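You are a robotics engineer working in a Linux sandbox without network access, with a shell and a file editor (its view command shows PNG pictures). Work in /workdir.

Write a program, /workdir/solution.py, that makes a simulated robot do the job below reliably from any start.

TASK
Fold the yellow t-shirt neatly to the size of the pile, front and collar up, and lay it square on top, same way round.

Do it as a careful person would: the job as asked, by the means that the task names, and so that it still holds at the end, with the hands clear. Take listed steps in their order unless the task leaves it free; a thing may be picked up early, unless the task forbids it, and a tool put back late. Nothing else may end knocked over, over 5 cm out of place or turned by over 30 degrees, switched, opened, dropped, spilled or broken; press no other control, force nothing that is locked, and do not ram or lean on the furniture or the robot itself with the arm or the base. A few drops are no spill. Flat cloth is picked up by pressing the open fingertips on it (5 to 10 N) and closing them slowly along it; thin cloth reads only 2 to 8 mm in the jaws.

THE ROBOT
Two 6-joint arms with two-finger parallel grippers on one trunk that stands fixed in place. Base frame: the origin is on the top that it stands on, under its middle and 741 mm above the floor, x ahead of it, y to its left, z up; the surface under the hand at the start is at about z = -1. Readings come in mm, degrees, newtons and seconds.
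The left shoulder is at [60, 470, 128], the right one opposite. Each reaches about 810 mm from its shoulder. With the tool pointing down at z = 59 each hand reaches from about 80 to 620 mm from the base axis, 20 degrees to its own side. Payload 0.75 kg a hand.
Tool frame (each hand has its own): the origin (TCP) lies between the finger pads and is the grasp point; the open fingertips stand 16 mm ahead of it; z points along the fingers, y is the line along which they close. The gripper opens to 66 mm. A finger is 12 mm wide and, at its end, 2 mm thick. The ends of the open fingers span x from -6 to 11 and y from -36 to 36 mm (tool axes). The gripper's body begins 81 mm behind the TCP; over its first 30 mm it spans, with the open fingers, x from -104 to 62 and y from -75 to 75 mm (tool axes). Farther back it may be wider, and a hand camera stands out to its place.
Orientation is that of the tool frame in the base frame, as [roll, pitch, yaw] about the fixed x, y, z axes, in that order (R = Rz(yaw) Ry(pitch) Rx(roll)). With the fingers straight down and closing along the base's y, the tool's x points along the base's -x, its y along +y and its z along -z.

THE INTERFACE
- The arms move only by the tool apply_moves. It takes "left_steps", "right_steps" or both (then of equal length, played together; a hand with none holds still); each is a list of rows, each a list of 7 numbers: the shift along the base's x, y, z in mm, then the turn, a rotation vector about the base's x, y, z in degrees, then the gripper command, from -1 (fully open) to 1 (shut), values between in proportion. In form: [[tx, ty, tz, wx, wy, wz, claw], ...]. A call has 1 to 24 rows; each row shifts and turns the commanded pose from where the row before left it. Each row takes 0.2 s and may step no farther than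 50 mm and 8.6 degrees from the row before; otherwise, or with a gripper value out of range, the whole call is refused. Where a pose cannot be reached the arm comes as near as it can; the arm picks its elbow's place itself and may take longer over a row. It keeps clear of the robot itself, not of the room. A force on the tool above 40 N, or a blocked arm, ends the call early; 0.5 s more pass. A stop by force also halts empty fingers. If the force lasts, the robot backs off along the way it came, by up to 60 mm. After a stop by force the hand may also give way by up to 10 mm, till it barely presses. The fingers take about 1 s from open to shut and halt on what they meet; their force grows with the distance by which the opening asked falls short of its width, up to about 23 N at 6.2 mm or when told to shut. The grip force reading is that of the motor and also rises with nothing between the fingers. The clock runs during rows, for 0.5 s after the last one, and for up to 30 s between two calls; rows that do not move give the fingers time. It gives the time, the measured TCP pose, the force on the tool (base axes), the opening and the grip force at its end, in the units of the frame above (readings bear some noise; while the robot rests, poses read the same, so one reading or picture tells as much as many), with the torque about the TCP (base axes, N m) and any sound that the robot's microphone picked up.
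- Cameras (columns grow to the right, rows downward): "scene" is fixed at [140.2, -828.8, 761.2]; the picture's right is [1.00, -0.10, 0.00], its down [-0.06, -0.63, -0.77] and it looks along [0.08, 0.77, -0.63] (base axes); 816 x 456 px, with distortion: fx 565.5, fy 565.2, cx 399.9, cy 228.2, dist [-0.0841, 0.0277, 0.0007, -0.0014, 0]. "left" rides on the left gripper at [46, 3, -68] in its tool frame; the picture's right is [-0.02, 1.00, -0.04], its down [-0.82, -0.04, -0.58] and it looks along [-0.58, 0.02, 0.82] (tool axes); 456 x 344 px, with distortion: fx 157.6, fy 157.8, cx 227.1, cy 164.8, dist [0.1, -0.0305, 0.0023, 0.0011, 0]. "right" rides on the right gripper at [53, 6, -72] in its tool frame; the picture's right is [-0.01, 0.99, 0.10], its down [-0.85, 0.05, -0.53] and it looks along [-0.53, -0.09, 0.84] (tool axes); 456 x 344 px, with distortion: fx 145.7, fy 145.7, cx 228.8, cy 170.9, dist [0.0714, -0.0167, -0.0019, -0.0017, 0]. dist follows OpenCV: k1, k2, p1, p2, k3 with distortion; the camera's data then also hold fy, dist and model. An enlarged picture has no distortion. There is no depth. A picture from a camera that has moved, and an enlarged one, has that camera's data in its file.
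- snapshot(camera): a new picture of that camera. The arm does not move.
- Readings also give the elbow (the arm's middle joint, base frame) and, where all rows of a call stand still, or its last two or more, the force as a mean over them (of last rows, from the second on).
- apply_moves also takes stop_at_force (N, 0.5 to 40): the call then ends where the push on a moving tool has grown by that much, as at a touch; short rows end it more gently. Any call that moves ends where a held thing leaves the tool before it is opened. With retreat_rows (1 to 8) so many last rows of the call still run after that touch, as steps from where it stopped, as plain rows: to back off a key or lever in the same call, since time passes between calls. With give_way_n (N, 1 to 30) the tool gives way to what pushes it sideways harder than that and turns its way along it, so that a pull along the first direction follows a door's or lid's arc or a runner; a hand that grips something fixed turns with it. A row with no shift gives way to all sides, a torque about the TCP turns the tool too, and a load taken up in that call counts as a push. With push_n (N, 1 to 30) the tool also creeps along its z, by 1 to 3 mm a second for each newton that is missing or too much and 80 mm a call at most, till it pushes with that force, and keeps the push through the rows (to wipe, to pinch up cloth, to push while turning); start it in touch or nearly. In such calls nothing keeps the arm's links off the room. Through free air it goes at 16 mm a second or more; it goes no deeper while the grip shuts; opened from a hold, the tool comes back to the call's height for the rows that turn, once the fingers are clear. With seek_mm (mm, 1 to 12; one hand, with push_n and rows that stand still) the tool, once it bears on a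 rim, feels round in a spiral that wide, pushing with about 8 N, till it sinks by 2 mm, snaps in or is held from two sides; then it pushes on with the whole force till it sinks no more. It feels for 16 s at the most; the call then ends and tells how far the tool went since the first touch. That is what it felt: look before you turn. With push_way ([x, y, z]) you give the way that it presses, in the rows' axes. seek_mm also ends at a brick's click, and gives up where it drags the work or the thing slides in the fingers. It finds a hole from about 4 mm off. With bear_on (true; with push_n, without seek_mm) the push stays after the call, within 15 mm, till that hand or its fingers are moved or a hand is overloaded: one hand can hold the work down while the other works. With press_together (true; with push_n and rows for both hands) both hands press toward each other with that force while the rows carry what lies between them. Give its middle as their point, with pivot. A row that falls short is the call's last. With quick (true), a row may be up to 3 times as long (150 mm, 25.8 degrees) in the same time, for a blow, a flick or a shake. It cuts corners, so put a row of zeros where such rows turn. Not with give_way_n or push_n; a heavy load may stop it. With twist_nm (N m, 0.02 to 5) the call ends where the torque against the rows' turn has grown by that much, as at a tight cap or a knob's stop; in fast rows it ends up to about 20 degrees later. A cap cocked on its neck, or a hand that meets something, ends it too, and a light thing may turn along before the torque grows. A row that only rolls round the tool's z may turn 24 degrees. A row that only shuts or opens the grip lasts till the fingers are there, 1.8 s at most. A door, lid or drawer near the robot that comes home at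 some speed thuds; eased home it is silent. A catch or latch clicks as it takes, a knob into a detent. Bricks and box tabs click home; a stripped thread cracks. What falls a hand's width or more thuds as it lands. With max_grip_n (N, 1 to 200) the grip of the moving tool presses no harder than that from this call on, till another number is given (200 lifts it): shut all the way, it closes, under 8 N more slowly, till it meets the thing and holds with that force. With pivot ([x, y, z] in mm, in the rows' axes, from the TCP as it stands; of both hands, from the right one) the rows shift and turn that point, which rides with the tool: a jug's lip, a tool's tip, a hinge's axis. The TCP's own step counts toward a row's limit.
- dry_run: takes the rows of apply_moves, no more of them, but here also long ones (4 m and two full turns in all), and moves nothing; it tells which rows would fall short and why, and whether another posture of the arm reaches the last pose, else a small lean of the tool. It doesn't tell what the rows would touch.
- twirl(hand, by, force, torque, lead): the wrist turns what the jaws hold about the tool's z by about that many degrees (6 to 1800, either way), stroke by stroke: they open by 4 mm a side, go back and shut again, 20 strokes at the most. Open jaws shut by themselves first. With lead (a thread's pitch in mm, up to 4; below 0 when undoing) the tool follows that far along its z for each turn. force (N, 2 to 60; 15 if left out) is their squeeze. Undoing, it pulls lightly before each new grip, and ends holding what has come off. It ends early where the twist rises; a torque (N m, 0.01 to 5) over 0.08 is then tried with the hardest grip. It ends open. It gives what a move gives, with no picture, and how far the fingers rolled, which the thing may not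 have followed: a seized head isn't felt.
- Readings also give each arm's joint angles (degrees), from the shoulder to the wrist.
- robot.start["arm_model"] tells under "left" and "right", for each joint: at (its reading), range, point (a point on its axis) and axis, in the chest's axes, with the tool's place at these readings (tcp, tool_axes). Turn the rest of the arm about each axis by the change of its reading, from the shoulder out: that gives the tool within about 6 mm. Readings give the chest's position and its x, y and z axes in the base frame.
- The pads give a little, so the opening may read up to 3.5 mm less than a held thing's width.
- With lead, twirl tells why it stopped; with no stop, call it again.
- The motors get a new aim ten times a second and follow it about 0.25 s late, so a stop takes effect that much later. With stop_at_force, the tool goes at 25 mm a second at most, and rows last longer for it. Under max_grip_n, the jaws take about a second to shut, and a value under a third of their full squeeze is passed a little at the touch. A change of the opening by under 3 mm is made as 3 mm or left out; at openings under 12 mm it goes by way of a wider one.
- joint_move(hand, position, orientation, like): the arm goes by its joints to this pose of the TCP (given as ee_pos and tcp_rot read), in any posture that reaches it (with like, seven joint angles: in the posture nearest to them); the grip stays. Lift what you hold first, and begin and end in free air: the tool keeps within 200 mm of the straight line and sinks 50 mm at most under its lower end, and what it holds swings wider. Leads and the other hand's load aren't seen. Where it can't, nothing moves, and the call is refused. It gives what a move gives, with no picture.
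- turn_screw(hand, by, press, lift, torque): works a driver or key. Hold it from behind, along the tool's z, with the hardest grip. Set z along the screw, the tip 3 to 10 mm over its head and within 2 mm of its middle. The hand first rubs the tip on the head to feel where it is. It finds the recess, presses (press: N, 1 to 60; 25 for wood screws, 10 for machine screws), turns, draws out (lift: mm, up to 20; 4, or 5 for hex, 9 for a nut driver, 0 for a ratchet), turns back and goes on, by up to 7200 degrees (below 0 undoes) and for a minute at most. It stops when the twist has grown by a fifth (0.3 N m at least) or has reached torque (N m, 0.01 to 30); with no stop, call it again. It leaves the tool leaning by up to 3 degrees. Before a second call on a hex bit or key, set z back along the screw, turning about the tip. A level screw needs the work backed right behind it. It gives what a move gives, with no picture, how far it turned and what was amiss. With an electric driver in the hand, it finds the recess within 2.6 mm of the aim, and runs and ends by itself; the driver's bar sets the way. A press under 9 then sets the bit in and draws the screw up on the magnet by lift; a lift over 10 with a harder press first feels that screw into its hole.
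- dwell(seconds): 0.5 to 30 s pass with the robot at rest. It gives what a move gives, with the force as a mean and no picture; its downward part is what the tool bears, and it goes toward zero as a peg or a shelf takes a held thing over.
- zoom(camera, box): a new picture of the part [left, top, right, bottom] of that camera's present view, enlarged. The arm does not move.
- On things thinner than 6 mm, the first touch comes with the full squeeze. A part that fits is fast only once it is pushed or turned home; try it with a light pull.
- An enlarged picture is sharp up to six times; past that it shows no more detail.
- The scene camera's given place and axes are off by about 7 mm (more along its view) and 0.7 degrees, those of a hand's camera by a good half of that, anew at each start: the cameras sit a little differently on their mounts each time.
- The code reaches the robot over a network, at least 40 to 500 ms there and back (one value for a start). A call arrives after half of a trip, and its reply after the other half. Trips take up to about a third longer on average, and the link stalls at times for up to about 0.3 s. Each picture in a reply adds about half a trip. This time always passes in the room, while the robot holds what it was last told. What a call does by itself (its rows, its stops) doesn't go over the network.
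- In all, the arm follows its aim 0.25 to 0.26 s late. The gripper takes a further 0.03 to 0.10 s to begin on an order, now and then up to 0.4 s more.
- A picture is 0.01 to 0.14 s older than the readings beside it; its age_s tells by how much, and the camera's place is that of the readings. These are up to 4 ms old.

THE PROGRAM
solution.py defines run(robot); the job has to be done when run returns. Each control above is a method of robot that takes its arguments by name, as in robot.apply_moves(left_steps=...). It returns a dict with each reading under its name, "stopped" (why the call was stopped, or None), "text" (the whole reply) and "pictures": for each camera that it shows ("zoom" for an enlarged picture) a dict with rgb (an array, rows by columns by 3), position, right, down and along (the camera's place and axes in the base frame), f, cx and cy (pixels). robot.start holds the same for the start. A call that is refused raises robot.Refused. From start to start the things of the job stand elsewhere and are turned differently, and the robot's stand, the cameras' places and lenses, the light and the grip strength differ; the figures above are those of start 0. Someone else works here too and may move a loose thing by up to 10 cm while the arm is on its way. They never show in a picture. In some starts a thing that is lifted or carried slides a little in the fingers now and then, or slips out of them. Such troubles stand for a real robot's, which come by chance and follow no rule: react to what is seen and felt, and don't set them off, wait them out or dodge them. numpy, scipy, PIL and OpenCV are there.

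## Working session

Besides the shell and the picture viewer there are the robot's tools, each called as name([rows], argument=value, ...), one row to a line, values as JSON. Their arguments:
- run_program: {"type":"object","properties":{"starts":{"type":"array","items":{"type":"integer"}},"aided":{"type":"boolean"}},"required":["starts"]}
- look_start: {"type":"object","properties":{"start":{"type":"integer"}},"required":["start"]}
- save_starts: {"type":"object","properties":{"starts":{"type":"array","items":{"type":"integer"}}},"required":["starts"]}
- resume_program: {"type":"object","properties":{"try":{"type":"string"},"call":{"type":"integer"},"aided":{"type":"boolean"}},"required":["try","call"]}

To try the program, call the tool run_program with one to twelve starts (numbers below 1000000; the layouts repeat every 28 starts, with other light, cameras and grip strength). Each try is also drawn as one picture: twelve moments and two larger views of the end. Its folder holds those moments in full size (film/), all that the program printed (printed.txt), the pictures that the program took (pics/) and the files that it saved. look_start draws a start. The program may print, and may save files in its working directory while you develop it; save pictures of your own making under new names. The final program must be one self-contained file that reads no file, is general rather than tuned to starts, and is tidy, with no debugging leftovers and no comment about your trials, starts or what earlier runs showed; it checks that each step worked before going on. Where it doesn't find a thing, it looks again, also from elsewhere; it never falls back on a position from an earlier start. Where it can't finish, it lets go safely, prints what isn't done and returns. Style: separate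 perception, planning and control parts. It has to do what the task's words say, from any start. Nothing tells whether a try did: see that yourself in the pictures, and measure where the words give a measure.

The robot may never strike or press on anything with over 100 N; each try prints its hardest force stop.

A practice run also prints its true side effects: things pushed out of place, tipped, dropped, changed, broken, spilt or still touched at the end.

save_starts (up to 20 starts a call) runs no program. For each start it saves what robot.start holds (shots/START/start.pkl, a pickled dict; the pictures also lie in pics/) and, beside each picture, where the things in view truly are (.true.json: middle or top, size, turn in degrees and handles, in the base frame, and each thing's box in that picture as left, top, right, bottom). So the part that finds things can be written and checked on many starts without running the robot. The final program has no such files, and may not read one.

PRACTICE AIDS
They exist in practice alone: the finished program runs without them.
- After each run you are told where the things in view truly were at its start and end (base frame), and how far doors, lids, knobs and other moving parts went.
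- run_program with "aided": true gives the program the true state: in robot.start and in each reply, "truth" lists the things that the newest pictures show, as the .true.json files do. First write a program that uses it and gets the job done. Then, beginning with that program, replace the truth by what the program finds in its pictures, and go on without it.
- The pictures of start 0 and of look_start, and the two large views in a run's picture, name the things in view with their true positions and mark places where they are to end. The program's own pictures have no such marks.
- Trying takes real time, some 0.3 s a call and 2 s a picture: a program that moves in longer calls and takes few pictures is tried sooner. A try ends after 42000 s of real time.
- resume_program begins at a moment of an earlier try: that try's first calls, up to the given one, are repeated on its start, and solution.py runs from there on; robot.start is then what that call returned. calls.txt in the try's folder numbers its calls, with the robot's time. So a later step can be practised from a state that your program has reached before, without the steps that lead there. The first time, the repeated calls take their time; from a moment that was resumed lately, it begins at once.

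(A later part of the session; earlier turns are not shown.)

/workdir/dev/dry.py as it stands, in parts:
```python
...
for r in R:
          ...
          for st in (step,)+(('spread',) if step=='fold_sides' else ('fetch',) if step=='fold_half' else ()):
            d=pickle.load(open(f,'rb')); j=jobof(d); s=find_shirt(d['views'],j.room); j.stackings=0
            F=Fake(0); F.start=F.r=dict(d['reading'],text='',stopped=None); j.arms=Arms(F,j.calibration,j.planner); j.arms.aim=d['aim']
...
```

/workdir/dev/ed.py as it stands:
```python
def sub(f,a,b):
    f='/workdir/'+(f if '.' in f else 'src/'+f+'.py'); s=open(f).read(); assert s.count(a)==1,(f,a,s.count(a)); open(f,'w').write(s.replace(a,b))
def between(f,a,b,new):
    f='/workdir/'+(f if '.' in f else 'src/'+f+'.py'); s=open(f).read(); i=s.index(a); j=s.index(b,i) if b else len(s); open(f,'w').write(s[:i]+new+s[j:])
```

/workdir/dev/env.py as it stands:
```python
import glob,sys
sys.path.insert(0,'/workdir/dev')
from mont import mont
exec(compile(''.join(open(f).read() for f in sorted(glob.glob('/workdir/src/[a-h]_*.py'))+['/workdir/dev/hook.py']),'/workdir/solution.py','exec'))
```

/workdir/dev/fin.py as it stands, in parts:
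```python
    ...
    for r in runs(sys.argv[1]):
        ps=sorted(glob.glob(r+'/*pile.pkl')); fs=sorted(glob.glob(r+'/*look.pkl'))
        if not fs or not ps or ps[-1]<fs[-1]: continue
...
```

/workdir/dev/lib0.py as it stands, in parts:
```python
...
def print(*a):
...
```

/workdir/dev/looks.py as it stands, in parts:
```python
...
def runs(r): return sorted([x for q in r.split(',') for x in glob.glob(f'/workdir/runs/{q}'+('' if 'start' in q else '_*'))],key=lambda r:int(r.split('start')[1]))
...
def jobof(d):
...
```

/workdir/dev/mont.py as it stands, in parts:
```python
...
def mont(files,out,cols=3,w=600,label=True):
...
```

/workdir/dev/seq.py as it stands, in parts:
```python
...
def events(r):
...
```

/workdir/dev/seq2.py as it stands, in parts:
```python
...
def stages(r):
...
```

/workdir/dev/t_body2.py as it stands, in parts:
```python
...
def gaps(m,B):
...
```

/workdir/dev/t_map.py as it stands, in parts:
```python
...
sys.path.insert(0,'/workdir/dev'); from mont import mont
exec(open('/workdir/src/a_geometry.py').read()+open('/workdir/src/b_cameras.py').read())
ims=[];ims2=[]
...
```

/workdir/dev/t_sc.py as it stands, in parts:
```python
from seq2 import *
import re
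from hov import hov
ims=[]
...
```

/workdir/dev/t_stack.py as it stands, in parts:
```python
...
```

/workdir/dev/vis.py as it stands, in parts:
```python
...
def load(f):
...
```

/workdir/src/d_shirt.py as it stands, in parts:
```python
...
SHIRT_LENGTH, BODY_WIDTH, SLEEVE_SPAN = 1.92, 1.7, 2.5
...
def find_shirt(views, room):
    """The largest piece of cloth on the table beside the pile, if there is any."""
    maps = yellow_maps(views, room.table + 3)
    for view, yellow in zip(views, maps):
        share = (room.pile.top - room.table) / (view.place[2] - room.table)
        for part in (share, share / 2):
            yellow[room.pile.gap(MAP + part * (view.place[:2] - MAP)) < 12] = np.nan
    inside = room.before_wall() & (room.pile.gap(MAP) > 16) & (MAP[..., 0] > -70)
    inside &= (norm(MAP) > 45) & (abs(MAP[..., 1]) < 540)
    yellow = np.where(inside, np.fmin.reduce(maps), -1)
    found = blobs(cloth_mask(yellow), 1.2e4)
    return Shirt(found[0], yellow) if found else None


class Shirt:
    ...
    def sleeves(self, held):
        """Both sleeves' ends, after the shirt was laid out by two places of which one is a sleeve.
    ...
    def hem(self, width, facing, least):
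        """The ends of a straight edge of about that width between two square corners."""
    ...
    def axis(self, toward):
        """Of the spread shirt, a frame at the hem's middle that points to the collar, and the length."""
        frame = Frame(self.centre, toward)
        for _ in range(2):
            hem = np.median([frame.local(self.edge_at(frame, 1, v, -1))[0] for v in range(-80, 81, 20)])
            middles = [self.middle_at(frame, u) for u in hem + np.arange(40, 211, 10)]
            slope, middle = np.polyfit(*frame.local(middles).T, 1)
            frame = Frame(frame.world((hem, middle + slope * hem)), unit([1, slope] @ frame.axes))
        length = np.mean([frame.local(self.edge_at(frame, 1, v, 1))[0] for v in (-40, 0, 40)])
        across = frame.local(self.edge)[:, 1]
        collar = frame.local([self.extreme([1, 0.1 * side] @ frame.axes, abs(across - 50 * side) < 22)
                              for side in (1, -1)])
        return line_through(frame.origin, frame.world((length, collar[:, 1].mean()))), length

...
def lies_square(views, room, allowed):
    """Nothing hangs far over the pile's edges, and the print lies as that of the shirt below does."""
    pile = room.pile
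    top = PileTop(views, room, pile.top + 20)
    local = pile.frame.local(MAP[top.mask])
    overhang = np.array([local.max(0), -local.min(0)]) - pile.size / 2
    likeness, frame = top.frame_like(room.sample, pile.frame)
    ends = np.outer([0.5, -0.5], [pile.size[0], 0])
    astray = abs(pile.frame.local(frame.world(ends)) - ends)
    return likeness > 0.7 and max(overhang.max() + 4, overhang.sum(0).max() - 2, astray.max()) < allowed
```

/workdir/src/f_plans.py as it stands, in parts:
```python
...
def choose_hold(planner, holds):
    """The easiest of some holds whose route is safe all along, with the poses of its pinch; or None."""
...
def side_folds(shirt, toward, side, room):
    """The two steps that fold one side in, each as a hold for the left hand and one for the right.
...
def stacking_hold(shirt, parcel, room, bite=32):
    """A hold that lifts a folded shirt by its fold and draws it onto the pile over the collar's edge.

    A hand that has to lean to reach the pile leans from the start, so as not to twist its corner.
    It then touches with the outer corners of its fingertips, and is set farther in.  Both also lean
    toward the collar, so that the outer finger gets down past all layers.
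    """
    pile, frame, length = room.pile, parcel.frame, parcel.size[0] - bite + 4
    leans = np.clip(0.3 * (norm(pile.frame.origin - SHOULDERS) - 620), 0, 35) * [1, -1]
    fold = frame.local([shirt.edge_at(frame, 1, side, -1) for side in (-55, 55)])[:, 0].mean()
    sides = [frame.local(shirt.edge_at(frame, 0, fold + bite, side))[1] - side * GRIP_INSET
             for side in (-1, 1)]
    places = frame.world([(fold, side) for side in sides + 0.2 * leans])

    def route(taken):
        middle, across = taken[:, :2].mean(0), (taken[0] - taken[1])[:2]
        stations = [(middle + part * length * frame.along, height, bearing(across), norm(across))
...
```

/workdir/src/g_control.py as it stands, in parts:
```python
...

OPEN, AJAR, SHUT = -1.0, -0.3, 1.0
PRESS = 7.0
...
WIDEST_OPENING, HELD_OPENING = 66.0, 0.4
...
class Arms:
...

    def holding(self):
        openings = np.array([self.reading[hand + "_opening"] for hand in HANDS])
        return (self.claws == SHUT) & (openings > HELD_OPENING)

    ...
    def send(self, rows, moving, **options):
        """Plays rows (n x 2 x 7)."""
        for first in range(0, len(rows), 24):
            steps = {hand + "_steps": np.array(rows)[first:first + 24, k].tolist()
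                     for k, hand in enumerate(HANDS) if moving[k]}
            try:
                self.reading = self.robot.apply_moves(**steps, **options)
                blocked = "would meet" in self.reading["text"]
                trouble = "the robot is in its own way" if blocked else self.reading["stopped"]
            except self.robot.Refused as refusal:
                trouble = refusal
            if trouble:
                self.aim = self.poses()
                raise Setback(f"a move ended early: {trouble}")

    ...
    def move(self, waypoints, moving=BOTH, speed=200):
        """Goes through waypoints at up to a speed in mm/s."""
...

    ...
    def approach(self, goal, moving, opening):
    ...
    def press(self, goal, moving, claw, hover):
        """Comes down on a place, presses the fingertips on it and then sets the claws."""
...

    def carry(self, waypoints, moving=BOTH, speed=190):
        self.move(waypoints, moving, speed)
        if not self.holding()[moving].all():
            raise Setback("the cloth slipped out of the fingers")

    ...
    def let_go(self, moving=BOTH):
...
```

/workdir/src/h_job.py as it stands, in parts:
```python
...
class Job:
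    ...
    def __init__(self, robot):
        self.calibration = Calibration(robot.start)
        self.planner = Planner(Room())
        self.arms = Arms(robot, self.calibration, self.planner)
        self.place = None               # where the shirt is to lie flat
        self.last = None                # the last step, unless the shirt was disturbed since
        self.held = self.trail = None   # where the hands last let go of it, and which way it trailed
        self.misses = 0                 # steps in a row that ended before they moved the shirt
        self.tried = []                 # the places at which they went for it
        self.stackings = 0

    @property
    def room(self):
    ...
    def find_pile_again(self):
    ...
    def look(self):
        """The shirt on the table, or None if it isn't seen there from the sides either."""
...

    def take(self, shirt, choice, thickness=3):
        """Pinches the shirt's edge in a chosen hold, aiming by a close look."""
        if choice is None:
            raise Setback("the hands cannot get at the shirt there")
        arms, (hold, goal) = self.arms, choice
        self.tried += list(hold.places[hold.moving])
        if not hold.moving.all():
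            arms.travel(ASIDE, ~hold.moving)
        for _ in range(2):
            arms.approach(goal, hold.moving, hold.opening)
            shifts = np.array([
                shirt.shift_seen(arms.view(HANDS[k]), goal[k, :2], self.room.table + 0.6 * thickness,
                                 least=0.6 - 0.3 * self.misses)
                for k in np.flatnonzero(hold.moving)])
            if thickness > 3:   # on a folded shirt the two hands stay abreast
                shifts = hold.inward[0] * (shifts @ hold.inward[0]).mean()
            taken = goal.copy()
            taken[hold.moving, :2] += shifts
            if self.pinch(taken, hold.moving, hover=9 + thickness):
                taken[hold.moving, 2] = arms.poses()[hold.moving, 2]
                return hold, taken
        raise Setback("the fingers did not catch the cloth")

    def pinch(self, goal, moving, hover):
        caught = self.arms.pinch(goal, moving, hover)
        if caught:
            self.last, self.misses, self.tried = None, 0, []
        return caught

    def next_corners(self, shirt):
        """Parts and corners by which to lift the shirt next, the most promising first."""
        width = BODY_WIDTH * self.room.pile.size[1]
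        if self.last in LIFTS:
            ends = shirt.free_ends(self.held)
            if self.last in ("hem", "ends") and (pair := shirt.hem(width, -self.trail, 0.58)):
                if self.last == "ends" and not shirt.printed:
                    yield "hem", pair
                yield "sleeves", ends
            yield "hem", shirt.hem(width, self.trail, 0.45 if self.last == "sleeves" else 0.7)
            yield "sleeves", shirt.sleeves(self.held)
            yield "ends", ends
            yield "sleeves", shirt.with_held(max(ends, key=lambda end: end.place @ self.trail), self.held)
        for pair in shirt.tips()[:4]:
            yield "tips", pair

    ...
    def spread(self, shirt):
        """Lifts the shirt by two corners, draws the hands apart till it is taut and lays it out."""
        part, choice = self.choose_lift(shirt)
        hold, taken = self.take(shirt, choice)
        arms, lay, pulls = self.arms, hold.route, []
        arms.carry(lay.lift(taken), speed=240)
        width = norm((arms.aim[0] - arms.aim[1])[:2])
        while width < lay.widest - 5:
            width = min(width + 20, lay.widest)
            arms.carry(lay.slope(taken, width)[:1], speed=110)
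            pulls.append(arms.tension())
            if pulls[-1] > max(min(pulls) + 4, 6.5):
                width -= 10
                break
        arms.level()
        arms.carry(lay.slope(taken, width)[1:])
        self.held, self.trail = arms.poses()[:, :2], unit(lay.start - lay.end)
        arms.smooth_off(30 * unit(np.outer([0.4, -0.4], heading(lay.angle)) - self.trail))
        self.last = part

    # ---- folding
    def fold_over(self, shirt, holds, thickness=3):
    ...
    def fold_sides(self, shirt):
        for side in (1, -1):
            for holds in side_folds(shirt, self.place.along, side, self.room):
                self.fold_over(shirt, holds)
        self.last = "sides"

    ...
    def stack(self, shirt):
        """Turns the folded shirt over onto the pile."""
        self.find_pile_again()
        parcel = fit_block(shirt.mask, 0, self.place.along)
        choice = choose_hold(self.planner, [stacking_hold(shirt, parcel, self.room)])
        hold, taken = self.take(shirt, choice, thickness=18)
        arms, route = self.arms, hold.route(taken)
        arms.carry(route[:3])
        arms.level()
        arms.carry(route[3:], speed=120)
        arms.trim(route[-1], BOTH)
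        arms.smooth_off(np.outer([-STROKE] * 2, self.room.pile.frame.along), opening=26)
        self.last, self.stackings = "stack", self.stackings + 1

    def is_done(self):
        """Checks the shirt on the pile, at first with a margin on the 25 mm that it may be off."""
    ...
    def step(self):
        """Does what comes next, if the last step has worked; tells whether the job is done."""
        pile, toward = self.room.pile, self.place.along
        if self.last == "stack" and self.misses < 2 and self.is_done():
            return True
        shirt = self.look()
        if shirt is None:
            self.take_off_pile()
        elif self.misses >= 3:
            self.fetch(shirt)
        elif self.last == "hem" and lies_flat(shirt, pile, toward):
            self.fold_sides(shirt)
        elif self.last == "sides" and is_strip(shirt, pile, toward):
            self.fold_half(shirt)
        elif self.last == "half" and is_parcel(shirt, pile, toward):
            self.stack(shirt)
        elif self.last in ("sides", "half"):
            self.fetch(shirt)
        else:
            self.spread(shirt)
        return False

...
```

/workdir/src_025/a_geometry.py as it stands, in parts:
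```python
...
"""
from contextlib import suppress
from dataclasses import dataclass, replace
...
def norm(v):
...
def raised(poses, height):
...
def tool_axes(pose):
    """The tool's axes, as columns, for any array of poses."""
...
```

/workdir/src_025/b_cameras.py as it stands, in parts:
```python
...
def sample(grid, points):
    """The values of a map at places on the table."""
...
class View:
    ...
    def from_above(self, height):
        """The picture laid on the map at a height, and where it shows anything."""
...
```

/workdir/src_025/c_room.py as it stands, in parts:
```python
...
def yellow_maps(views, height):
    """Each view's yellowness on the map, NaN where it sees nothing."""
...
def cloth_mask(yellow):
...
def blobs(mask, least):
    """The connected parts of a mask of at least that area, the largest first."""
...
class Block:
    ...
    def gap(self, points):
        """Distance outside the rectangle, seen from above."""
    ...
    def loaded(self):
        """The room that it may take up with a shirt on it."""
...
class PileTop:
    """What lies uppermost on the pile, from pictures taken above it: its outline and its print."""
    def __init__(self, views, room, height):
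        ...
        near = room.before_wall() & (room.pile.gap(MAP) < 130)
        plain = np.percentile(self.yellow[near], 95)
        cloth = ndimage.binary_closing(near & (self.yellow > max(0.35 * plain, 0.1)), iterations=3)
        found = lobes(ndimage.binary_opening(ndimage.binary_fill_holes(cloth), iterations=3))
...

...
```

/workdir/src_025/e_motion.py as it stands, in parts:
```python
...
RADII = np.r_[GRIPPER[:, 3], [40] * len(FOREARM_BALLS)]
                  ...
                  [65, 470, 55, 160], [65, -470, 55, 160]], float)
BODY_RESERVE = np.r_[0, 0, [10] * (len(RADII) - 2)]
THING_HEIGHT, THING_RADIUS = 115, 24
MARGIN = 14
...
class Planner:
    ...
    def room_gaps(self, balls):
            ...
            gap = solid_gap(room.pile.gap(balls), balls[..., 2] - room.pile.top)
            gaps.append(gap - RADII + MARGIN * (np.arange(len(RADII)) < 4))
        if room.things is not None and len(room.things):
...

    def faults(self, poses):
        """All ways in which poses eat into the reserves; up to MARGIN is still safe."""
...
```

View /workdir/pics/m.png

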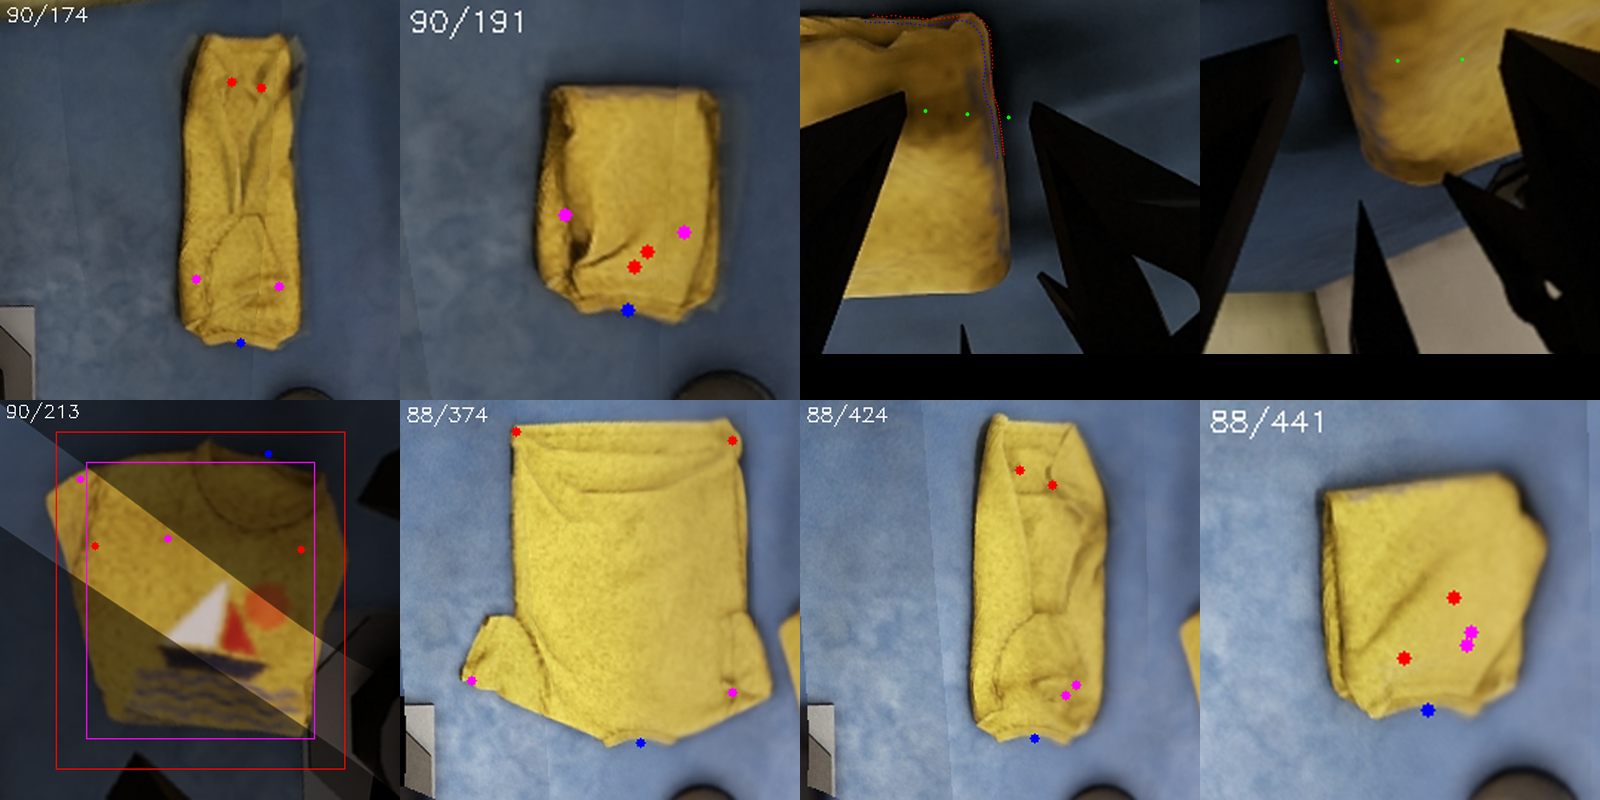

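```bash
cd /workdir/dev; cp -r ../src ../src_026; cat > /tmp/e.py <<'E'
from ed import *
sub('f_plans','- 620), 0, 35)','- 620), 22, 35)')
sub('e_motion','''            gaps.append(gap - RADII + MARGIN * (np.arange(len(RADII)) < 4))''','''            gaps.append(gap - RADII + PILE_LEEWAY)''')
sub('e_motion','''BODY_RESERVE = np.r_[0, 0, [10] * (len(RADII) - 2)]
''','''BODY_RESERVE = np.r_[0, 0, [12] * (len(RADII) - 2)]
PILE_LEEWAY = np.r_[14, 14, 4, 4, [0] * (len(RADII) - 4)]     # the fingers have to work close to the pile
''')
sub('g_control','-1.0, -0.3, 1.0','-1.0, 0.1, 1.0')
sub('g_control','''                blocked = "would meet" in self.reading["text"]
''','''                shortfalls = re.findall(r"would meet[^;]*; short by ([\\d.]+) mm", self.reading["text"])
                blocked = any(float(shortfall) > 12 for shortfall in shortfalls)
''')
sub('a_geometry','from contextlib','import re\nfrom contextlib')
between('g_control','    def pinch(','    def carry','''    def pinch(self, goal, moving, hover, least):
        """Pinches up cloth and tells whether each moving hand holds that much of it; if not, they let go."""
        self.press(goal, moving, SHUT, hover)
        caught = self.holding(least)[moving].all()
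        if not caught:
            self.move([raised(self.aim, 15)], moving)
            self.let_go(moving)
        return caught

''')
sub('g_control','def holding(self):','def holding(self, least=HELD_OPENING):')
sub('g_control','(openings > HELD_OPENING)','(openings > least)')
sub('h_job','def take(self, shirt, choice, thickness=3):','def take(self, shirt, choice, thickness=3, full_grip=HELD_OPENING):')
sub('h_job','''aiming by a close look."""''','''aiming by a close look; twice if the grip is thin."""''')
sub('h_job','''        for _ in range(2):
            arms.approach(goal''','''        for least in (full_grip, HELD_OPENING):
            arms.approach(goal''')
sub('h_job','hover=9 + thickness):','9 + thickness, least):')
sub('h_job','''    def pinch(self, goal, moving, hover):
        caught = self.arms.pinch(goal, moving, hover)''','''    def pinch(self, goal, moving, hover, least=HELD_OPENING):
        caught = self.arms.pinch(goal, moving, hover, least)''')
sub('h_job','thickness=18)','thickness=18, full_grip=4.4)')
sub('d_shirt','overhang.max() + 4, overhang.sum(0).max() - 2, astray.max()','overhang.max() + 2, overhang.sum(0).max() - 6, 0.85 * astray.max()')
E
PYTHONPATH=. python /tmp/e.py; grep -h "would meet" ../runs/0[12]*/log.txt | cut -c1-230 | sort | uniq | head -20; python t_stack.py 026 024
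```

```text
   !! None ["left hand out of reach, approached as far as the arm can: row 1 (row 1: the arm would meet the robot's body; short by 0.0 mm and 0.0 degrees)", 'stops so far: 3, the hardest at 116 N']
   !! None ["left hand out of reach, approached as far as the arm can: row 1 (row 1: the arm would meet the robot's body; short by 0.0 mm and 0.0 degrees)"]
   !! None ["left hand out of reach, approached as far as the arm can: row 1 (row 1: the arm would meet the robot's body; short by 101.0 mm and 2.0 degrees)", 'stops so far: 5, the hardest at 85 N']
   !! None ["left hand out of reach, approached as far as the arm can: row 1 (row 1: the arm would meet the robot's body; short by 104.0 mm and 1.0 degrees)", 'stops so far: 3, the hardest at 52 N']
   !! None ["left hand out of reach, approached as far as the arm can: row 1 (row 1: the arm would meet the robot's body; short by 107.0 mm and 13.0 degrees)", 'stops so far: 4, the hardest at 85 N']
   !! None ["left hand out of reach, approached as far as the arm can: row 1 (row 1: the arm would meet the robot's body; short by 109.0 mm and 10.0 degrees)", 'stops so far: 5, the hardest at 85 N']
   !! None ["left hand out of reach, approached as far as the arm can: row 1 (row 1: the arm would meet the robot's body; short by 109.0 mm and 15.0 degrees)", 'stops so far: 3, the hardest at 52 N']
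   !! None ["left hand out of reach, approached as far as the arm can: row 1 (row 1: the arm would meet the robot's body; short by 109.0 mm and 16.0 degrees)", 'stops so far: 3, the hardest at 52 N']
   !! None ["left hand out of reach, approached as far as the arm can: row 1 (row 1: the arm would meet the robot's body; short by 109.0 mm and 7.0 degrees)", 'stops so far: 4, the hardest at 52 N']
   !! None ["left hand out of reach, approached as far as the arm can: row 1 (row 1: the arm would meet the robot's body; short by 110.0 mm and 6.0 degrees)", 'stops so far: 5, the hardest at 85 N']
   !! None ["left hand out of reach, approached as far as the arm can: row 1 (row 1: the arm would meet the robot's body; short by 13.0 mm and 0.0 degrees)", 'stops so far: 3, the hardest at 52 N']
   !! None ["left hand out of reach, approached as far as the arm can: row 1 (row 1: the arm would meet the robot's body; short by 16.0 mm and 0.0 degrees)"]
   !! None ["left hand out of reach, approached as far as the arm can: row 1 (row 1: the arm would meet the robot's body; short by 17.0 mm and 0.0 degrees)"]
   !! None ["left hand out of reach, approached as far as the arm can: row 1 (row 1: the arm would meet the robot's body; short by 17.0 mm and 2.0 degrees)", 'stops so far: 3, the hardest at 116 N']
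   !! None ["left hand out of reach, approached as far as the arm can: row 1 (row 1: the arm would meet the robot's body; short by 21.0 mm and 6.0 degrees)", 'stops so far: 4, the hardest at 52 N']
   !! None ["left hand out of reach, approached as far as the arm can: row 1 (row 1: the arm would meet the robot's body; short by 24.0 mm and 6.0 degrees)", 'stops so far: 4, the hardest at 52 N']
   !! None ["left hand out of reach, approached as far as the arm can: row 1 (row 1: the arm would meet the robot's body; short by 27.0 mm and 0.0 degrees)", 'stops so far: 3, the hardest at 116 N']
   !! None ["left hand out of reach, approached as far as the arm can: row 1 (row 1: the arm would meet the robot's body; short by 27.0 mm and 0.0 degrees)", 'stops so far: 5, the hardest at 85 N']
   !! None ["left hand out of reach, approached as far as the arm can: row 1 (row 1: the arm would meet the robot's body; short by 28.0 mm and 0.0 degrees)", 'stops so far: 5, the hardest at 85 N']
   !! None ["left hand out of reach, approached as far as the arm can: row 1 (row 1: the arm would meet the robot's body; short by 31.0 mm and 0.0 degrees)", 'stops so far: 3, the hardest at 116 N']
start80 gap 117 [208 151] 0 L [-10 -27 -86] [ 15 -41 -74] [  7 -25 -74] R [-14  24  94] [ -7  24 106] 16
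start80 gap 119 [239 169] 0 L [-14 -24 -96] [ 17 -43 -74] [  7 -25 -74] R [-9 25 84] [ -6  23 106] 16
start81 gap 111 [219 112] 0 L [-11 -30 -88] [ 14 -45 -78] [  6 -29 -78] R [-13  23  92] [ -5  22 102] 12
start82 gap 108 [213 151] 0 L [-13 -29 -93] [ 13 -61 -98] [ -4 -30 -98] R [-11  25  87] [ 3 24 82] -8
start83 gap 111 [196 143] 0 L [ -9 -28 -84] [   3  -51 -103] [  -6  -26 -103] R [-14  25  96] [ 6 26 77] -13
start84 gap 120 [199 105] 0 L [-11 -26 -88] [   1  -52 -104] [  -6  -25 -104] R [-13  23  92] [ 6 23 76] -14
start84 gap 117 [198 130] 0 L [-14 -25 -94] [   2  -55 -104] [  -6  -25 -104] R [-10  25  86] [ 6 24 76] -14
start86 gap 119 [187 167] 0 L [-11 -25 -88] [ 11 -29 -68] [  9 -23 -68] R [-13  25  92] [ -9  23 112] 22
start86 gap 117 [200 162] 0 L [-13 -25 -93] [ 11 -27 -68] [ 10 -23 -68] R [-11  26  87] [-10  23 112] 22
start87 gap 139 [192 114] 0 L [-11 -22 -89] [ 12 -23 -55] [ 12 -23 -55] R [-13  22  91] [-13  18 125] 35
start88 gap 110 [208 122] 0 L [-13 -29 -92] [ 12 -39 -75] [  8 -28 -75] R [-11  25  88] [ -6  23 105] 15
start88 gap 146 [219  84] 0 L [-13 -27 -92] [ 12 -37 -75] [  7 -27 -75] R [-11  22  88] [ -6  21 105] 15
start89 gap 134 [193 139] 0 L [-13 -23 -92] [  8 -38 -82] [  3 -24 -82] R [-11  22  88] [-4 20 98] 8
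start90 gap 108 [211  88] 0 L [-13 -35 -92] [ 11 -59 -88] [  2 -39 -88] R [-11  22  88] [-6 14 93] 2
start91 gap 118 [224 104] 0 L [-11 -27 -88] [   2  -72 -132] [ -18  -19 -132] R [-13  24  92] [16 18 48] -42
start31 gap 121 [191 149] 0 L [-12 -24 -90] [ 14 -26 -56] [ 14 -26 -56] R [-12  24  90] [-14  20 124] 34
start32 gap 106 [229 126] 0 L [-16 -28 -98] [ 13 -42 -76] [  8 -29 -76] R [-8 27 82] [ -6  24 104] 14
start33 gap 106 [193 116] 0 L [ -8 -30 -82] [  9 -43 -81] [  4 -29 -81] R [-15  25  98] [-5 25 99] 9
start35 gap 119 [198  64] 0 L [ -9 -26 -84] [   3  -69 -126] [ -15  -20 -126] R [-14  23  96] [15 20 54] -36
start37 gap 96 [225 129] 0 L [-14 -29 -94] [  6 -42 -85] [  3 -29 -85] R [-10  30  87] [-3 29 95] 5
start38 gap 106 [209  85] 1 L [-12 -35 -90] [   5  -66 -102] [  -8  -40 -102] R [-12  22  90] [ 6 13 78] -12
start39 gap 106 [217 126] 0 L [-17 -33 -98] [ 20 -47 -67] [ 14 -40 -67] R [-9 23 82] [ -9  20 113] 23
start40 gap 102 [202  89] 0 L [-10 -35 -86] [ 20 -43 -53] [ 20 -43 -53] R [-14  22  94] [-14  18 127] 37
start43 gap 110 [208 157] 0 L [-11 -30 -88] [  8 -56 -95] [ -3 -31 -95] R [-13  24  92] [ 2 22 85] -5
start47 gap 119 [199  54] 0 L [ -7 -27 -79] [   2  -57 -112] [  -9  -24 -112] R [-16  21 101] [ 9 22 68] -22
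start48 gap 104 [226 140] 0 L [-13 -30 -93] [  9 -47 -82] [  7 -39 -82] R [-11  26  87] [-8 14 99] 8
start49 gap 115 [232 100] 0 L [-11 -32 -88] [   8  -66 -105] [  -8  -31 -105] R [-13  22  92] [ 6 21 75] -15
```

```bash
cd /workdir/dev; python - <<'E'
from seq2 import *
r='../runs/026_start90/'
fs=[f for f in sorted(glob.glob(r+'*look.pkl')) if f>r+'213']; print(fs)
ims=[]
for f in fs[:2]:
    d=pickle.load(open(f,'rb')); j=jobof(d); print(len(d['views']))
    s=find_shirt(d['views'],replace(j.room,pile=j.room.pile.loaded())); s2=find_shirt(d['views'],j.room)
    print([x and (x.centre,x.area) for x in (s,s2)])
    for x in (s,s2):
        if x: ims.append(np.dstack([x.mask[::-1,::-1]*255]*3).astype(np.uint8))
    ims+=[v.from_above(0)[0][::-1,::-1,::-1].astype(np.uint8) for v in d['views']]
mont(ims[-8:],'/workdir/pics/m.png',4,450)
E
tail -30 ../runs/026_start90/log.txt | cut -c1-150 | head -12
```

```text
['../runs/026_start90/219_look.pkl', '../runs/026_start90/235_look.pkl', '../runs/026_start90/247_look.pkl', '../runs/026_start90/259_look.pkl', '../runs/026_start90/291_look.pkl', '../runs/026_start90/323_look.pkl', '../runs/026_start90/355_look.pkl', '../runs/026_start90/387_look.pkl']
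4
[(array([ 502.7, -343.8]), np.float64(17940.0)), (array([ 502.7, -343.8]), np.float64(17940.0))]
4
[(array([ 503.1, -343.5]), np.float64(17784.0)), (array([ 503.1, -343.5]), np.float64(17784.0))]
  #385 [1] t621 look/travel/follow 3 l [320 380 410  16  -3 -90] err [ 1.  -3.6 -4.7] F [0.2, -1.3, -1.6] op 66.0
  #385 [1] t621 look/travel/follow 3 r [ 300 -160  390    9   10   90] err [2.4 0.8 2. ] F [-2.4, -4.3, -5.1] op 66.0
SAVED 387 look
SAVED 387 look
  #388 [2] t626 take/travel/follow 4 l [270 450 360  16   0 -45] err [-2.   1.3  5.3] F [1.8, -1.8, 2.5] op 66.0
  #389 [2] t629 approach/travel/follow 11 r [ 580 -470  107   11  -36  -93] err [-4.   1.7 -0.4] F [-5.6, -1.2, -0.4] op 38.0
  #390 [1] t630 approach/move/follow 2 r [ 580 -470   47   11  -42  -94] err [ 0.6 -0.7  4.1] F [1.5, -0.4, 1.7] op 38.0
SHIFT right [ 579.7 -470.2] [-2 24]
  #392 [1] t633 press/move/follow 3 r [ 574 -446   15    4  -20  -99] err [-3.6 -1.4 -3.6] F [-4.5, -0.6, -0.1] op 38.0
  #393 [1] t634 press/move/follow 1 r [ 576 -445   12    5  -20 -100] err [-2.8  0.2 -0.8] F [-1.9, -0.1, 0.0] op 38.0
  #394 [2] t636 pinch/pinch/press 7 r [ 576 -445   12    5  -20 -100] err [ -3.7   3.1 -10.5] F [-5.2, 0.4, 7.1] op 0.0
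  #395 [1] t638 pinch/move/follow 1 r [ 576 -445   11    5  -20 -100] err [-4.6  1.3 -8.7] F [-2.2, -0.7, -1.8] op 0.0
```

View /workdir/pics/m.png

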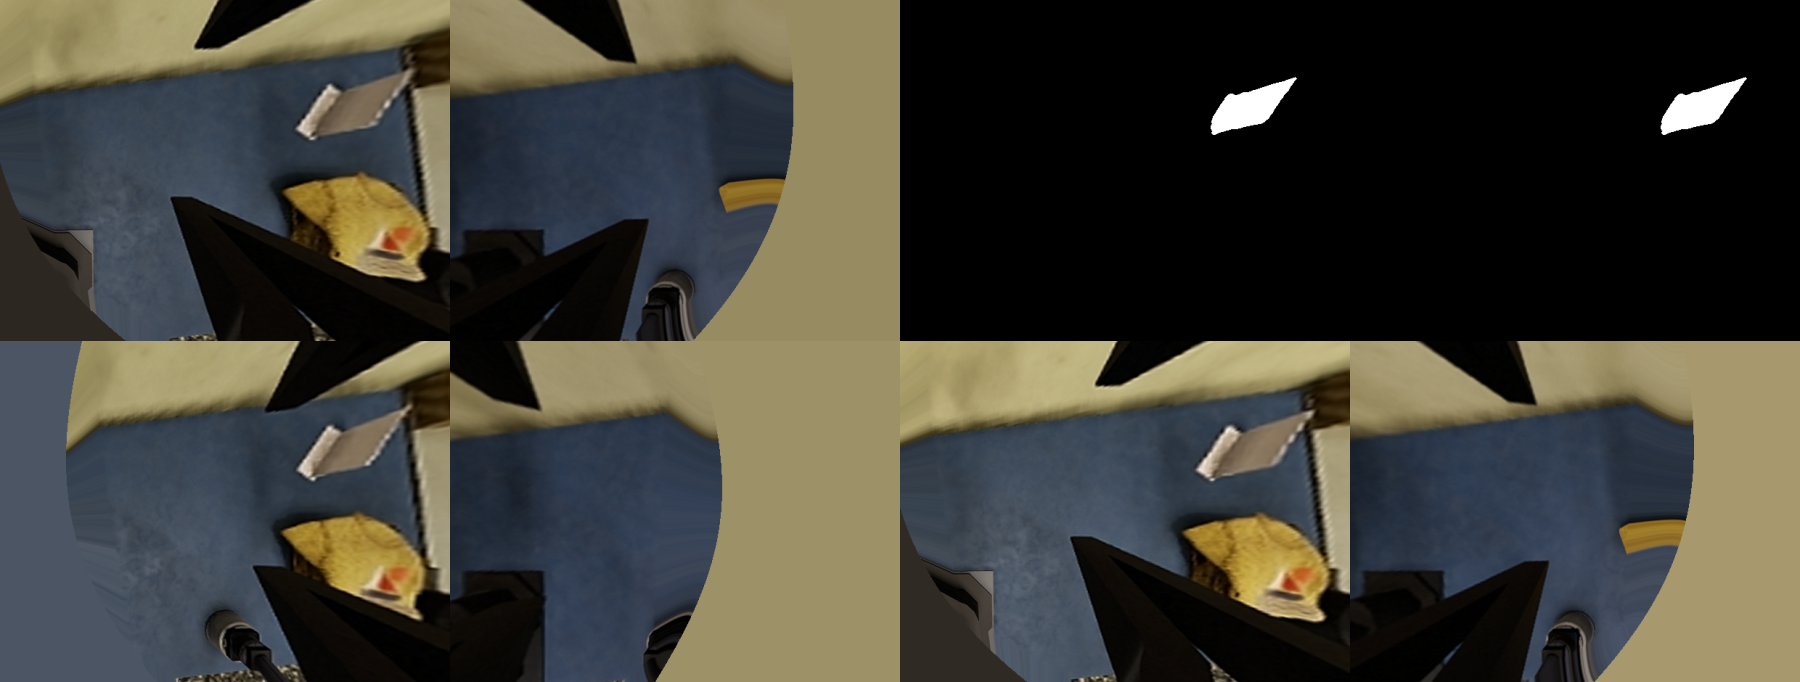

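```bash
cd /workdir/dev; cat > t_col.py <<'E'
from seq2 import *
for r in runs(sys.argv[1]):
    fs=sorted(glob.glob(r+'/*look.pkl')); o=[]
    ps=sorted(glob.glob(r+'/*pile.pkl'))
    if not ps: continue
    d=pickle.load(open(ps[0],'rb')); j=jobof(d); T=PileTop(d['views'],j.room,j.room.pile.top-6); y=np.median(T.yellow[T.mask])
    for f in fs[:3]+fs[-1:]:
        d=pickle.load(open(f,'rb')); j=jobof(d); s=find_shirt(d['views'],j.room)
        if s: o.append(np.nanmedian(np.fmin.reduce(yellow_maps(d['views'],j.room.table+3))[s.mask])/y)
    print(r[-11:],'%.2f'%y,['%.2f'%x for x in o])
E
python t_col.py 024,025,026
```

```text
024_start31 0.52 ['0.89', '0.87', '0.86', '0.84']
024_start32 0.39 ['0.96', '1.00', '0.99', '0.99']
024_start33 0.45 ['0.96', '0.97', '0.96', '0.97']
024_start35 0.59 ['0.90', '0.94', '0.94', '0.93']
024_start37 0.39 ['0.94', '1.00', '0.99', '0.99']
024_start38 0.54 ['0.89', '0.90', '0.90', '0.89']
024_start39 0.47 ['0.95', '0.98', '0.96', '0.96']
024_start40 0.40 ['0.91', '0.96', '0.95', '0.95']
024_start43 0.48 ['0.96', '1.00', '0.97', '0.98']
024_start47 0.39 ['0.90', '0.91', '0.91', '0.90']
024_start48 0.46 ['0.91', '0.96', '0.96', '0.96']
024_start49 0.44 ['0.94', '0.99', '0.98', '0.83']
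025_start50 0.43 ['0.96', '1.00', '0.98', '0.99']
025_start52 0.49 ['0.78', '0.77', '0.78', '0.78']
025_start53 0.53 ['0.91', '0.97', '0.98', '0.95']
025_start54 0.58 ['0.95', '0.98', '0.97', '0.96']
025_start57 0.45 ['0.90', '0.90', '0.90', '0.89']
025_start58 0.41 ['0.64', '0.68', '0.67', '0.66']
025_start62 0.46 ['0.95', '0.97', '0.95', '0.95']
025_start64 0.33 ['0.95', '1.02', '1.01', '0.98']
025_start69 0.49 ['0.95', '1.00', '0.99', '0.97']
025_start71 0.45 ['0.94', '0.96', '0.94', '0.95']
025_start73 0.48 ['0.93', '1.01', '0.96', '1.00']
025_start79 0.44 ['0.89', '0.93', '0.93', '0.92']
026_start80 0.59 ['0.94', '0.98', '0.97', '0.91']
026_start81 0.52 ['0.91', '0.95', '0.96', '0.95']
026_start82 0.40 ['0.95', '1.01', '1.00', '0.98']
026_start83 0.32 ['0.87', '0.93', '0.94', '0.92']
026_start84 0.66 ['0.84', '0.86', '0.87', '0.86']
026_start85 0.42 ['0.92', '0.94', '0.95', '0.95']
026_start86 0.48 ['0.96', '0.97', '0.96', '0.93']
026_start87 0.50 ['0.94', '0.97', '0.95', '0.95']
026_start88 0.41 ['0.96', '0.98', '0.96', '0.97']
026_start89 0.52 ['0.88', '0.91', '0.90', '0.90']
026_start90 0.46 ['0.91', '0.99', '0.98', '0.31']
026_start91 0.46 ['0.92', '0.95', '0.95', '0.94']
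```

```bash
cd /workdir/dev; cat > t_hem.py <<'E'
from seq2 import *
for r in runs(sys.argv[1]):
    for e,f in events(r):
        if e not in('tips','ends','sleeves'): continue
        d=pickle.load(open(f,'rb')); j=jobof(d); s=find_shirt(d['views'],j.room); t=tr(d)
        if j.last=='hem' or not t: continue
        w=BODY_WIDTH*j.room.pile.size[1]; c=np.array(t['own_corners'])[:2,:2]
        for least in (0.4,0.35,0.3,0.25,0.2,0.15):
            p=s.hem(w,np.zeros(2),least)
            if p:
                P=np.array([x.place for x in p]); print(f[-24:-9],j.last,'->',e,least,int(min(norm(P-c).max(),norm(P[::-1]-c).max()))); break
E
python t_hem.py 024,025,026
```

```text
024_start31/082 tips -> sleeves 0.2 412
024_start33/082 tips -> sleeves 0.15 325
024_start43/082 tips -> sleeves 0.25 428
025_start52/128 tips -> sleeves 0.15 341
025_start52/168 ends -> sleeves 0.2 13
025_start54/103 ends -> sleeves 0.2 30
025_start62/082 tips -> sleeves 0.2 308
025_start73/082 tips -> sleeves 0.2 314
026_start80/306 tips -> sleeves 0.25 280
026_start80/330 sleeves -> sleeves 0.3 9
026_start80/370 ends -> sleeves 0.2 15
026_start84/083 tips -> sleeves 0.15 311
026_start85/355 sleeves -> sleeves 0.25 25
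026_start86/082 tips -> sleeves 0.15 13
026_start86/297 ends -> sleeves 0.25 354
026_start89/106 ends -> sleeves 0.3 21
026_start90/082 tips -> sleeves 0.2 433
026_start91/081 tips -> sleeves 0.15 309
```

```bash
cd /workdir/dev; cat > /tmp/e.py <<'E'
from ed import *
sub('c_room','''        plain = np.percentile(self.yellow[near], 95)
''','''        self.plain = plain = np.percentile(self.yellow[near], 95)
''')
sub('d_shirt','''    found = blobs(cloth_mask(yellow), 1.2e4)
''','''    found = [blob for blob in blobs(cloth_mask(yellow), 1.2e4)
             if np.nanmedian(yellow[blob]) > 0.45 * room.sample.plain]
''')
sub('d_shirt','The largest piece of cloth on the table beside the pile, if there is any.','The largest piece of cloth of the pile\'s colour on the table beside it, if there is any.')
sub('h_job','''            yield "sleeves", shirt.sleeves(self.held)
''','''            if self.lifts[-2:] != ["sleeves"] * 2:
                yield "sleeves", shirt.sleeves(self.held)
''')
sub('h_job','''        self.last = part
''','''        self.last, self.lifts = part, self.lifts + [part]
''')
sub('h_job','''        self.misses = 0  ''','''        self.lifts = []                 # the parts by which it has been lifted
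        self.misses = 0  ''')
sub('h_job','''        self.stackings = 0
''','''        self.stackings = 0              # how often it has been laid on the pile
''')
sub('h_job','''        if self.last == "stack" and self.misses < 2 and self.is_done():
            return True
        shirt = self.look()
''','''        stacked = self.last == "stack" and self.misses < 2
        if stacked and self.is_done():
            return True
        shirt = None if stacked else self.look()
''')
sub('h_job','''                    self.find_pile_again()
        raise''','''                    if self.last != "stack":
                        self.find_pile_again()
        raise''')
sub('h_job','= 40, 7','= 70, 7')
sub('h_job','''            for holds in side_folds(shirt, self.place.along, side, self.room):
                self.fold_over(shirt, holds)
''','''            for holds in side_folds(shirt, self.place.along, side, self.room):
                self.fold_over(shirt, holds)
''')
E
PYTHONPATH=. python /tmp/e.py; echo "PileTop.plain=0.4" > /tmp/x; grep -q "PileTop.plain" env.py || printf "\nPileTop.plain=0.4\n" >> env.py; sed -i 's/j.stackings=0/j.stackings=0; j.lifts=[]/' dry.py; python dry.py 026 12 | sed 's/start[0-9]* [a-z_]* ok; //g'; python dry.py 025 12 | sed 's/start[0-9]* [a-z_]* ok; //g'; cat ../src/b_cameras.py
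```

```text
# ======================================================================================
# Perception: cameras and their calibration
# ======================================================================================

CELL = 2.0
MAP_ORIGIN = np.array([-140.0, -620.0])
MAP = MAP_ORIGIN + CELL * np.moveaxis(np.mgrid[:470, :620], 0, -1)


def to_cells(points):
    """Places on the table as (column, row) of the map."""
    return ((np.asarray(points) - MAP_ORIGIN) / CELL)[..., ::-1]


def from_cells(cells):
    return MAP_ORIGIN + CELL * np.asarray(cells, float)[..., ::-1]


def sample(grid, points):
    """The values of a map at places on the table."""
    cells = np.moveaxis(to_cells(points)[..., ::-1], -1, 0)
    return ndimage.map_coordinates(grid.astype(np.float32), cells, order=1, mode="nearest")


class View:
    """A picture with its camera's pose, at first as it was read."""

    def __init__(self, camera, picture):
        self.camera, self.rgb = camera, np.ascontiguousarray(picture["rgb"], np.uint8)
        self.place = self.read_place = np.array(picture["position"], float)
        axes = np.array([picture["right"], picture["down"], picture["along"]], float).T
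        self.axes = self.read_axes = Rotation.from_matrix(axes).as_matrix()
        self.focal = np.array([picture["f"], picture.get("fy", picture["f"])])
        self.centre = np.array([picture["cx"], picture["cy"]])
        self.lens = picture.get("dist", [0] * 5)
        self.clear = np.ones(self.rgb.shape[:2], np.uint8)

    def distort(self, xy):
        k1, k2, p1, p2, k3 = self.lens
        x, y = xy[..., 0], xy[..., 1]
        r2 = np.minimum(x * x + y * y, 3.0)
        gain = 1 + r2 * (k1 + r2 * (k2 + r2 * k3))
        return np.stack([x * gain + 2 * p1 * x * y + p2 * (r2 + 2 * x * x),
                         y * gain + 2 * p2 * x * y + p1 * (r2 + 2 * y * y)], -1)

    def rays(self, pixels):
        """Directions of pixels in the camera's own axes."""
        seen = xy = (pixels - self.centre) / self.focal
        for _ in range(10):
            xy = xy + seen - self.distort(xy)
        return unit(np.c_[xy, np.ones(len(xy))])

    def from_above(self, height):
        """The picture laid on the map at a height, and where it shows anything."""
        local = (np.dstack([MAP, np.full(MAP.shape[:2], height)]) - self.place) @ self.axes
        xy = local[..., :2] / np.maximum(local[..., 2:], 1e-3)
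        pixels = self.centre + self.focal * self.distort(xy)
        pixels = np.where(norm(xy)[..., None] < 1.7, pixels, -9).astype(np.float32)
        seen = cv2.remap(self.clear * np.uint8(255), pixels, None, cv2.INTER_LINEAR) == 255
        return cv2.remap(self.rgb, pixels, None, cv2.INTER_CUBIC, None, cv2.BORDER_REPLICATE), seen


def find_features(view):
    """Rays and descriptors of features in the picture as it is, and as seen from above."""
    sift, found = cv2.SIFT_create(900, contrastThreshold=0.012), []
    for flat, (rgb, clear) in enumerate([(view.rgb, view.clear), view.from_above(0.0)]):
        mask = cv2.erode(clear.astype(np.uint8), np.ones((13, 13)))
        points, marks = sift.detectAndCompute(cv2.cvtColor(rgb, cv2.COLOR_RGB2GRAY), mask)
        if len(points) < 12:
            found.append(None)
            continue
        spots = np.array([point.pt for point in points]) - 0.25
        rays = view.rays(spots) if not flat else unit(
            (np.c_[from_cells(spots), np.zeros(len(spots))] - view.place) @ view.axes)
        found.append((rays, np.sqrt(marks / marks.sum(1, keepdims=True))))
    return found


def match_views(views):
    """For each match of a feature, its two views' numbers and its two rays."""
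    features, matcher = [find_features(view) for view in views], cv2.BFMatcher()
    numbers, rays = [], []
    for i, j in combinations(range(len(views)), 2):
        pair = np.array([
            (a[0][best.queryIdx], b[0][best.trainIdx])
            for a, b in zip(features[i], features[j]) if a and b
            for best, second in matcher.knnMatch(a[1], b[1], k=2)
            if best.distance < 0.75 * second.distance])
        if len(pair) < 14 or norm(views[i].place - views[j].place) < 40:
            continue
        flat = pair[..., :2] / pair[..., 2:]
        _, good = cv2.findEssentialMat(flat[:, 0].copy(), flat[:, 1].copy(), np.eye(3),
                                       cv2.RANSAC, 0.99, 0.008, 200)
        if good is not None and good.sum() >= 12:
            rays += list(pair[good.ravel() > 0])
            numbers += [(i, j)] * int(good.sum())
    if len(rays) < 200:
        raise Setback("the pictures have too little in common to calibrate the arms")
    return np.array(numbers), np.array(rays)


class Calibration:
    """The zero errors of the joints and the errors of the cameras' mounts.

    Each camera has twelve numbers: its turn and its shift on its mount, and six joint offsets.
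    """
    SPREAD = {"scene": np.r_[[0.5] * 3, [5.0] * 3, [0.0] * 6],
              **{hand: np.r_[[0.3] * 3, [2.5] * 3, 0.6, 0.5, 0.5, 3.5, 2.5, 2.5] for hand in HANDS}}
    PLAY = 0.15

    def __init__(self, start):
        self.errors = {camera: np.zeros(12) for camera in self.SPREAD}
        self.mounts, self.clear = {}, {}
        for hand in HANDS:
            view, (tip, axes) = View(hand, start["pictures"][hand]), read_tool(start, hand)
            self.mounts[hand] = axes.T @ (view.place - tip), axes.T @ view.axes

    def offsets(self, hand):
        return self.errors[hand][6:]

    def camera_pose(self, view, errors):
        place, axes = view.read_place, view.read_axes
        if view.camera in HANDS:
            shift, turn = self.mounts[view.camera]
            tool = axes @ turn.T
            tip, tool = turn_joints(view.camera, place - tool @ shift, tool, errors[6:])
            place, axes = tip + tool @ shift, tool @ turn
        return place + axes @ errors[3:6], axes @ rotation(errors[:3])

    def correct(self, view):
        view.place, view.axes = self.camera_pose(view, self.errors[view.camera])
        view.clear = self.clear.get(view.camera, view.clear)
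        return view

    def mask_fingers(self, views):
        """The open fingers are what is dark in nearly all pictures of a hand's camera."""
        for hand in HANDS:
            light = np.percentile([v.rgb.max(2) for v in views if v.camera == hand], 80, axis=0)
            dark = light < 0.7 * np.percentile(light[:len(light) // 3], 15)
            dark = ndimage.binary_opening(dark, iterations=2)
            low = np.arange(len(dark))[:, None] > 0.8 * len(dark)
            fingers = ndimage.binary_fill_holes(ndimage.binary_propagation(dark & low, mask=dark))
            self.clear[hand] = 1 - cv2.dilate(fingers.astype(np.uint8), np.ones((13, 13)))

    def sensitivity(self, views):
        """How each view's turn and place change with the unknowns, each in units of its spread."""
        cameras = list(self.SPREAD)
        slopes = np.zeros((len(views), 6, 36 + 3 * len(views)))
        for i, view in enumerate(views):
            errors = self.errors[view.camera]
            place, axes = self.camera_pose(view, errors)
            for k, step in enumerate(np.diag(self.SPREAD[view.camera]) / 100):
                moved, turned = self.camera_pose(view, errors + step)
                change = np.r_[Rotation.from_matrix(turned @ axes.T).as_rotvec(), moved - place]
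                slopes[i, :, 12 * cameras.index(view.camera) + k] = 100 * change
            slopes[i, :3, 36 + 3 * i:39 + 3 * i] = np.radians(self.PLAY) * np.eye(3)
        return slopes.reshape(6 * len(views), -1)

    def fit(self, views):
        """Finds the errors under which matched rays meet; gives the points where they do."""
        self.mask_fingers(views)
        numbers, rays = match_views([self.correct(view) for view in views])
        unknowns, each = np.zeros(36 + 3 * len(views)), np.arange(len(rays))
        for tolerance in np.radians([4, 3, 2, 1.5, 1, 0.7, 0.5, 0.3, 0.2, 0.2] + [0.15] * 8):
            for k, camera in enumerate(self.SPREAD):
                self.errors[camera] = unknowns[12 * k:12 * k + 12] * self.SPREAD[camera]
            for view, play in zip(views, unknowns[36:].reshape(-1, 3)):
                view.axes = rotation(self.PLAY * play) @ self.correct(view).axes
            places = np.array([view.place for view in views])[numbers]
            a, b = np.einsum("mkij,mkj->kmi", np.array([v.axes for v in views])[numbers], rays)
            base = places[:, 1] - places[:, 0]
            scale = np.hypot(norm(np.cross(base, a)), norm(np.cross(base, b)))
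            normal = np.cross(a, b)
            miss = dot(base, normal) / scale
            slopes = np.zeros((len(rays), len(views), 6))
            slopes[each, numbers[:, 0]] = np.c_[np.cross(a, np.cross(b, base)), -normal]
            slopes[each, numbers[:, 1]] = np.c_[np.cross(b, np.cross(base, a)), normal]
            slopes = slopes.reshape(len(rays), -1) / scale[:, None] @ self.sensitivity(views)
            weighted = slopes.T * 0.5 / (tolerance ** 2 + miss ** 2)
            unknowns -= np.linalg.solve(weighted @ slopes + np.eye(len(unknowns)),
                                        weighted @ miss + unknowns)
        depth = dot(np.cross(base, b), normal) / dot(normal, normal)
        good = (abs(miss) < 2 * tolerance) & (norm(normal) > 0.2) & (depth > 0)
        return (places[:, 0] + depth[:, None] * a)[good]
```

```bash
cd /workdir/dev; cat > t_near.py <<'E'
from seq2 import *
for r in runs(sys.argv[1]):
    for fs in stages(r):
        d=pickle.load(open(fs[0],'rb')); j=jobof(d); s=find_shirt(d['views'],j.room)
        c=choose_hold(j.planner,side_folds(s,j.place.along,1,j.room)[1])
        if not c: print(r[-11:],'FAIL'); continue
        h,g=c; p=g[h.moving][0]; gap=j.room.pile.gap(p)
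        if gap<60: print(r[-11:],int(gap),p.round(),'dz %.1f'%(32*tool_axes(p)[2,1]),j.planner.faults(g).max().round())
E
python t_near.py 024,025,026; ls ../runs/026_start81/pics | head -8; cat ../runs/026_start81/pics/$(ls ../runs/026_start81/pics | grep json | tail -1) | head -c 1200; tail -3 ../runs/026_start81/calls.txt
```

```text
000_left.json
000_left.png
000_right.json
000_right.png
000_scene.json
000_scene.png
002_scene.json
002_scene.png
{"position": [248.1, -238.0, 468.0], "right": [-0.638, -0.73, -0.245], "down": [-0.7477, 0.5114, 0.4235], "along": [-0.1839, 0.4534, -0.8722], "f": 202.0, "cx": 230.3, "cy": 167.3, "fy": 201.7, "dist": [0.0643, -0.0397, -0.0005, 0.0003, 0], "model": "radial", "age_s": 0.034}265 420.8 s snapshot
266 422.6 s apply_moves
267 424.6 s apply_movesTraceback (most recent call last):
  File "/workdir/dev/t_near.py", line 4, in <module>
    d=pickle.load(open(fs[0],'rb')); j=jobof(d); s=find_shirt(d['views'],j.room)
                                                   ~~~~~~~~~~^^^^^^^^^^^^^^^^^^^
  File "/workdir/solution.py", line 555, in find_shirt
AttributeError: 'NoneType' object has no attribute 'plain'
```

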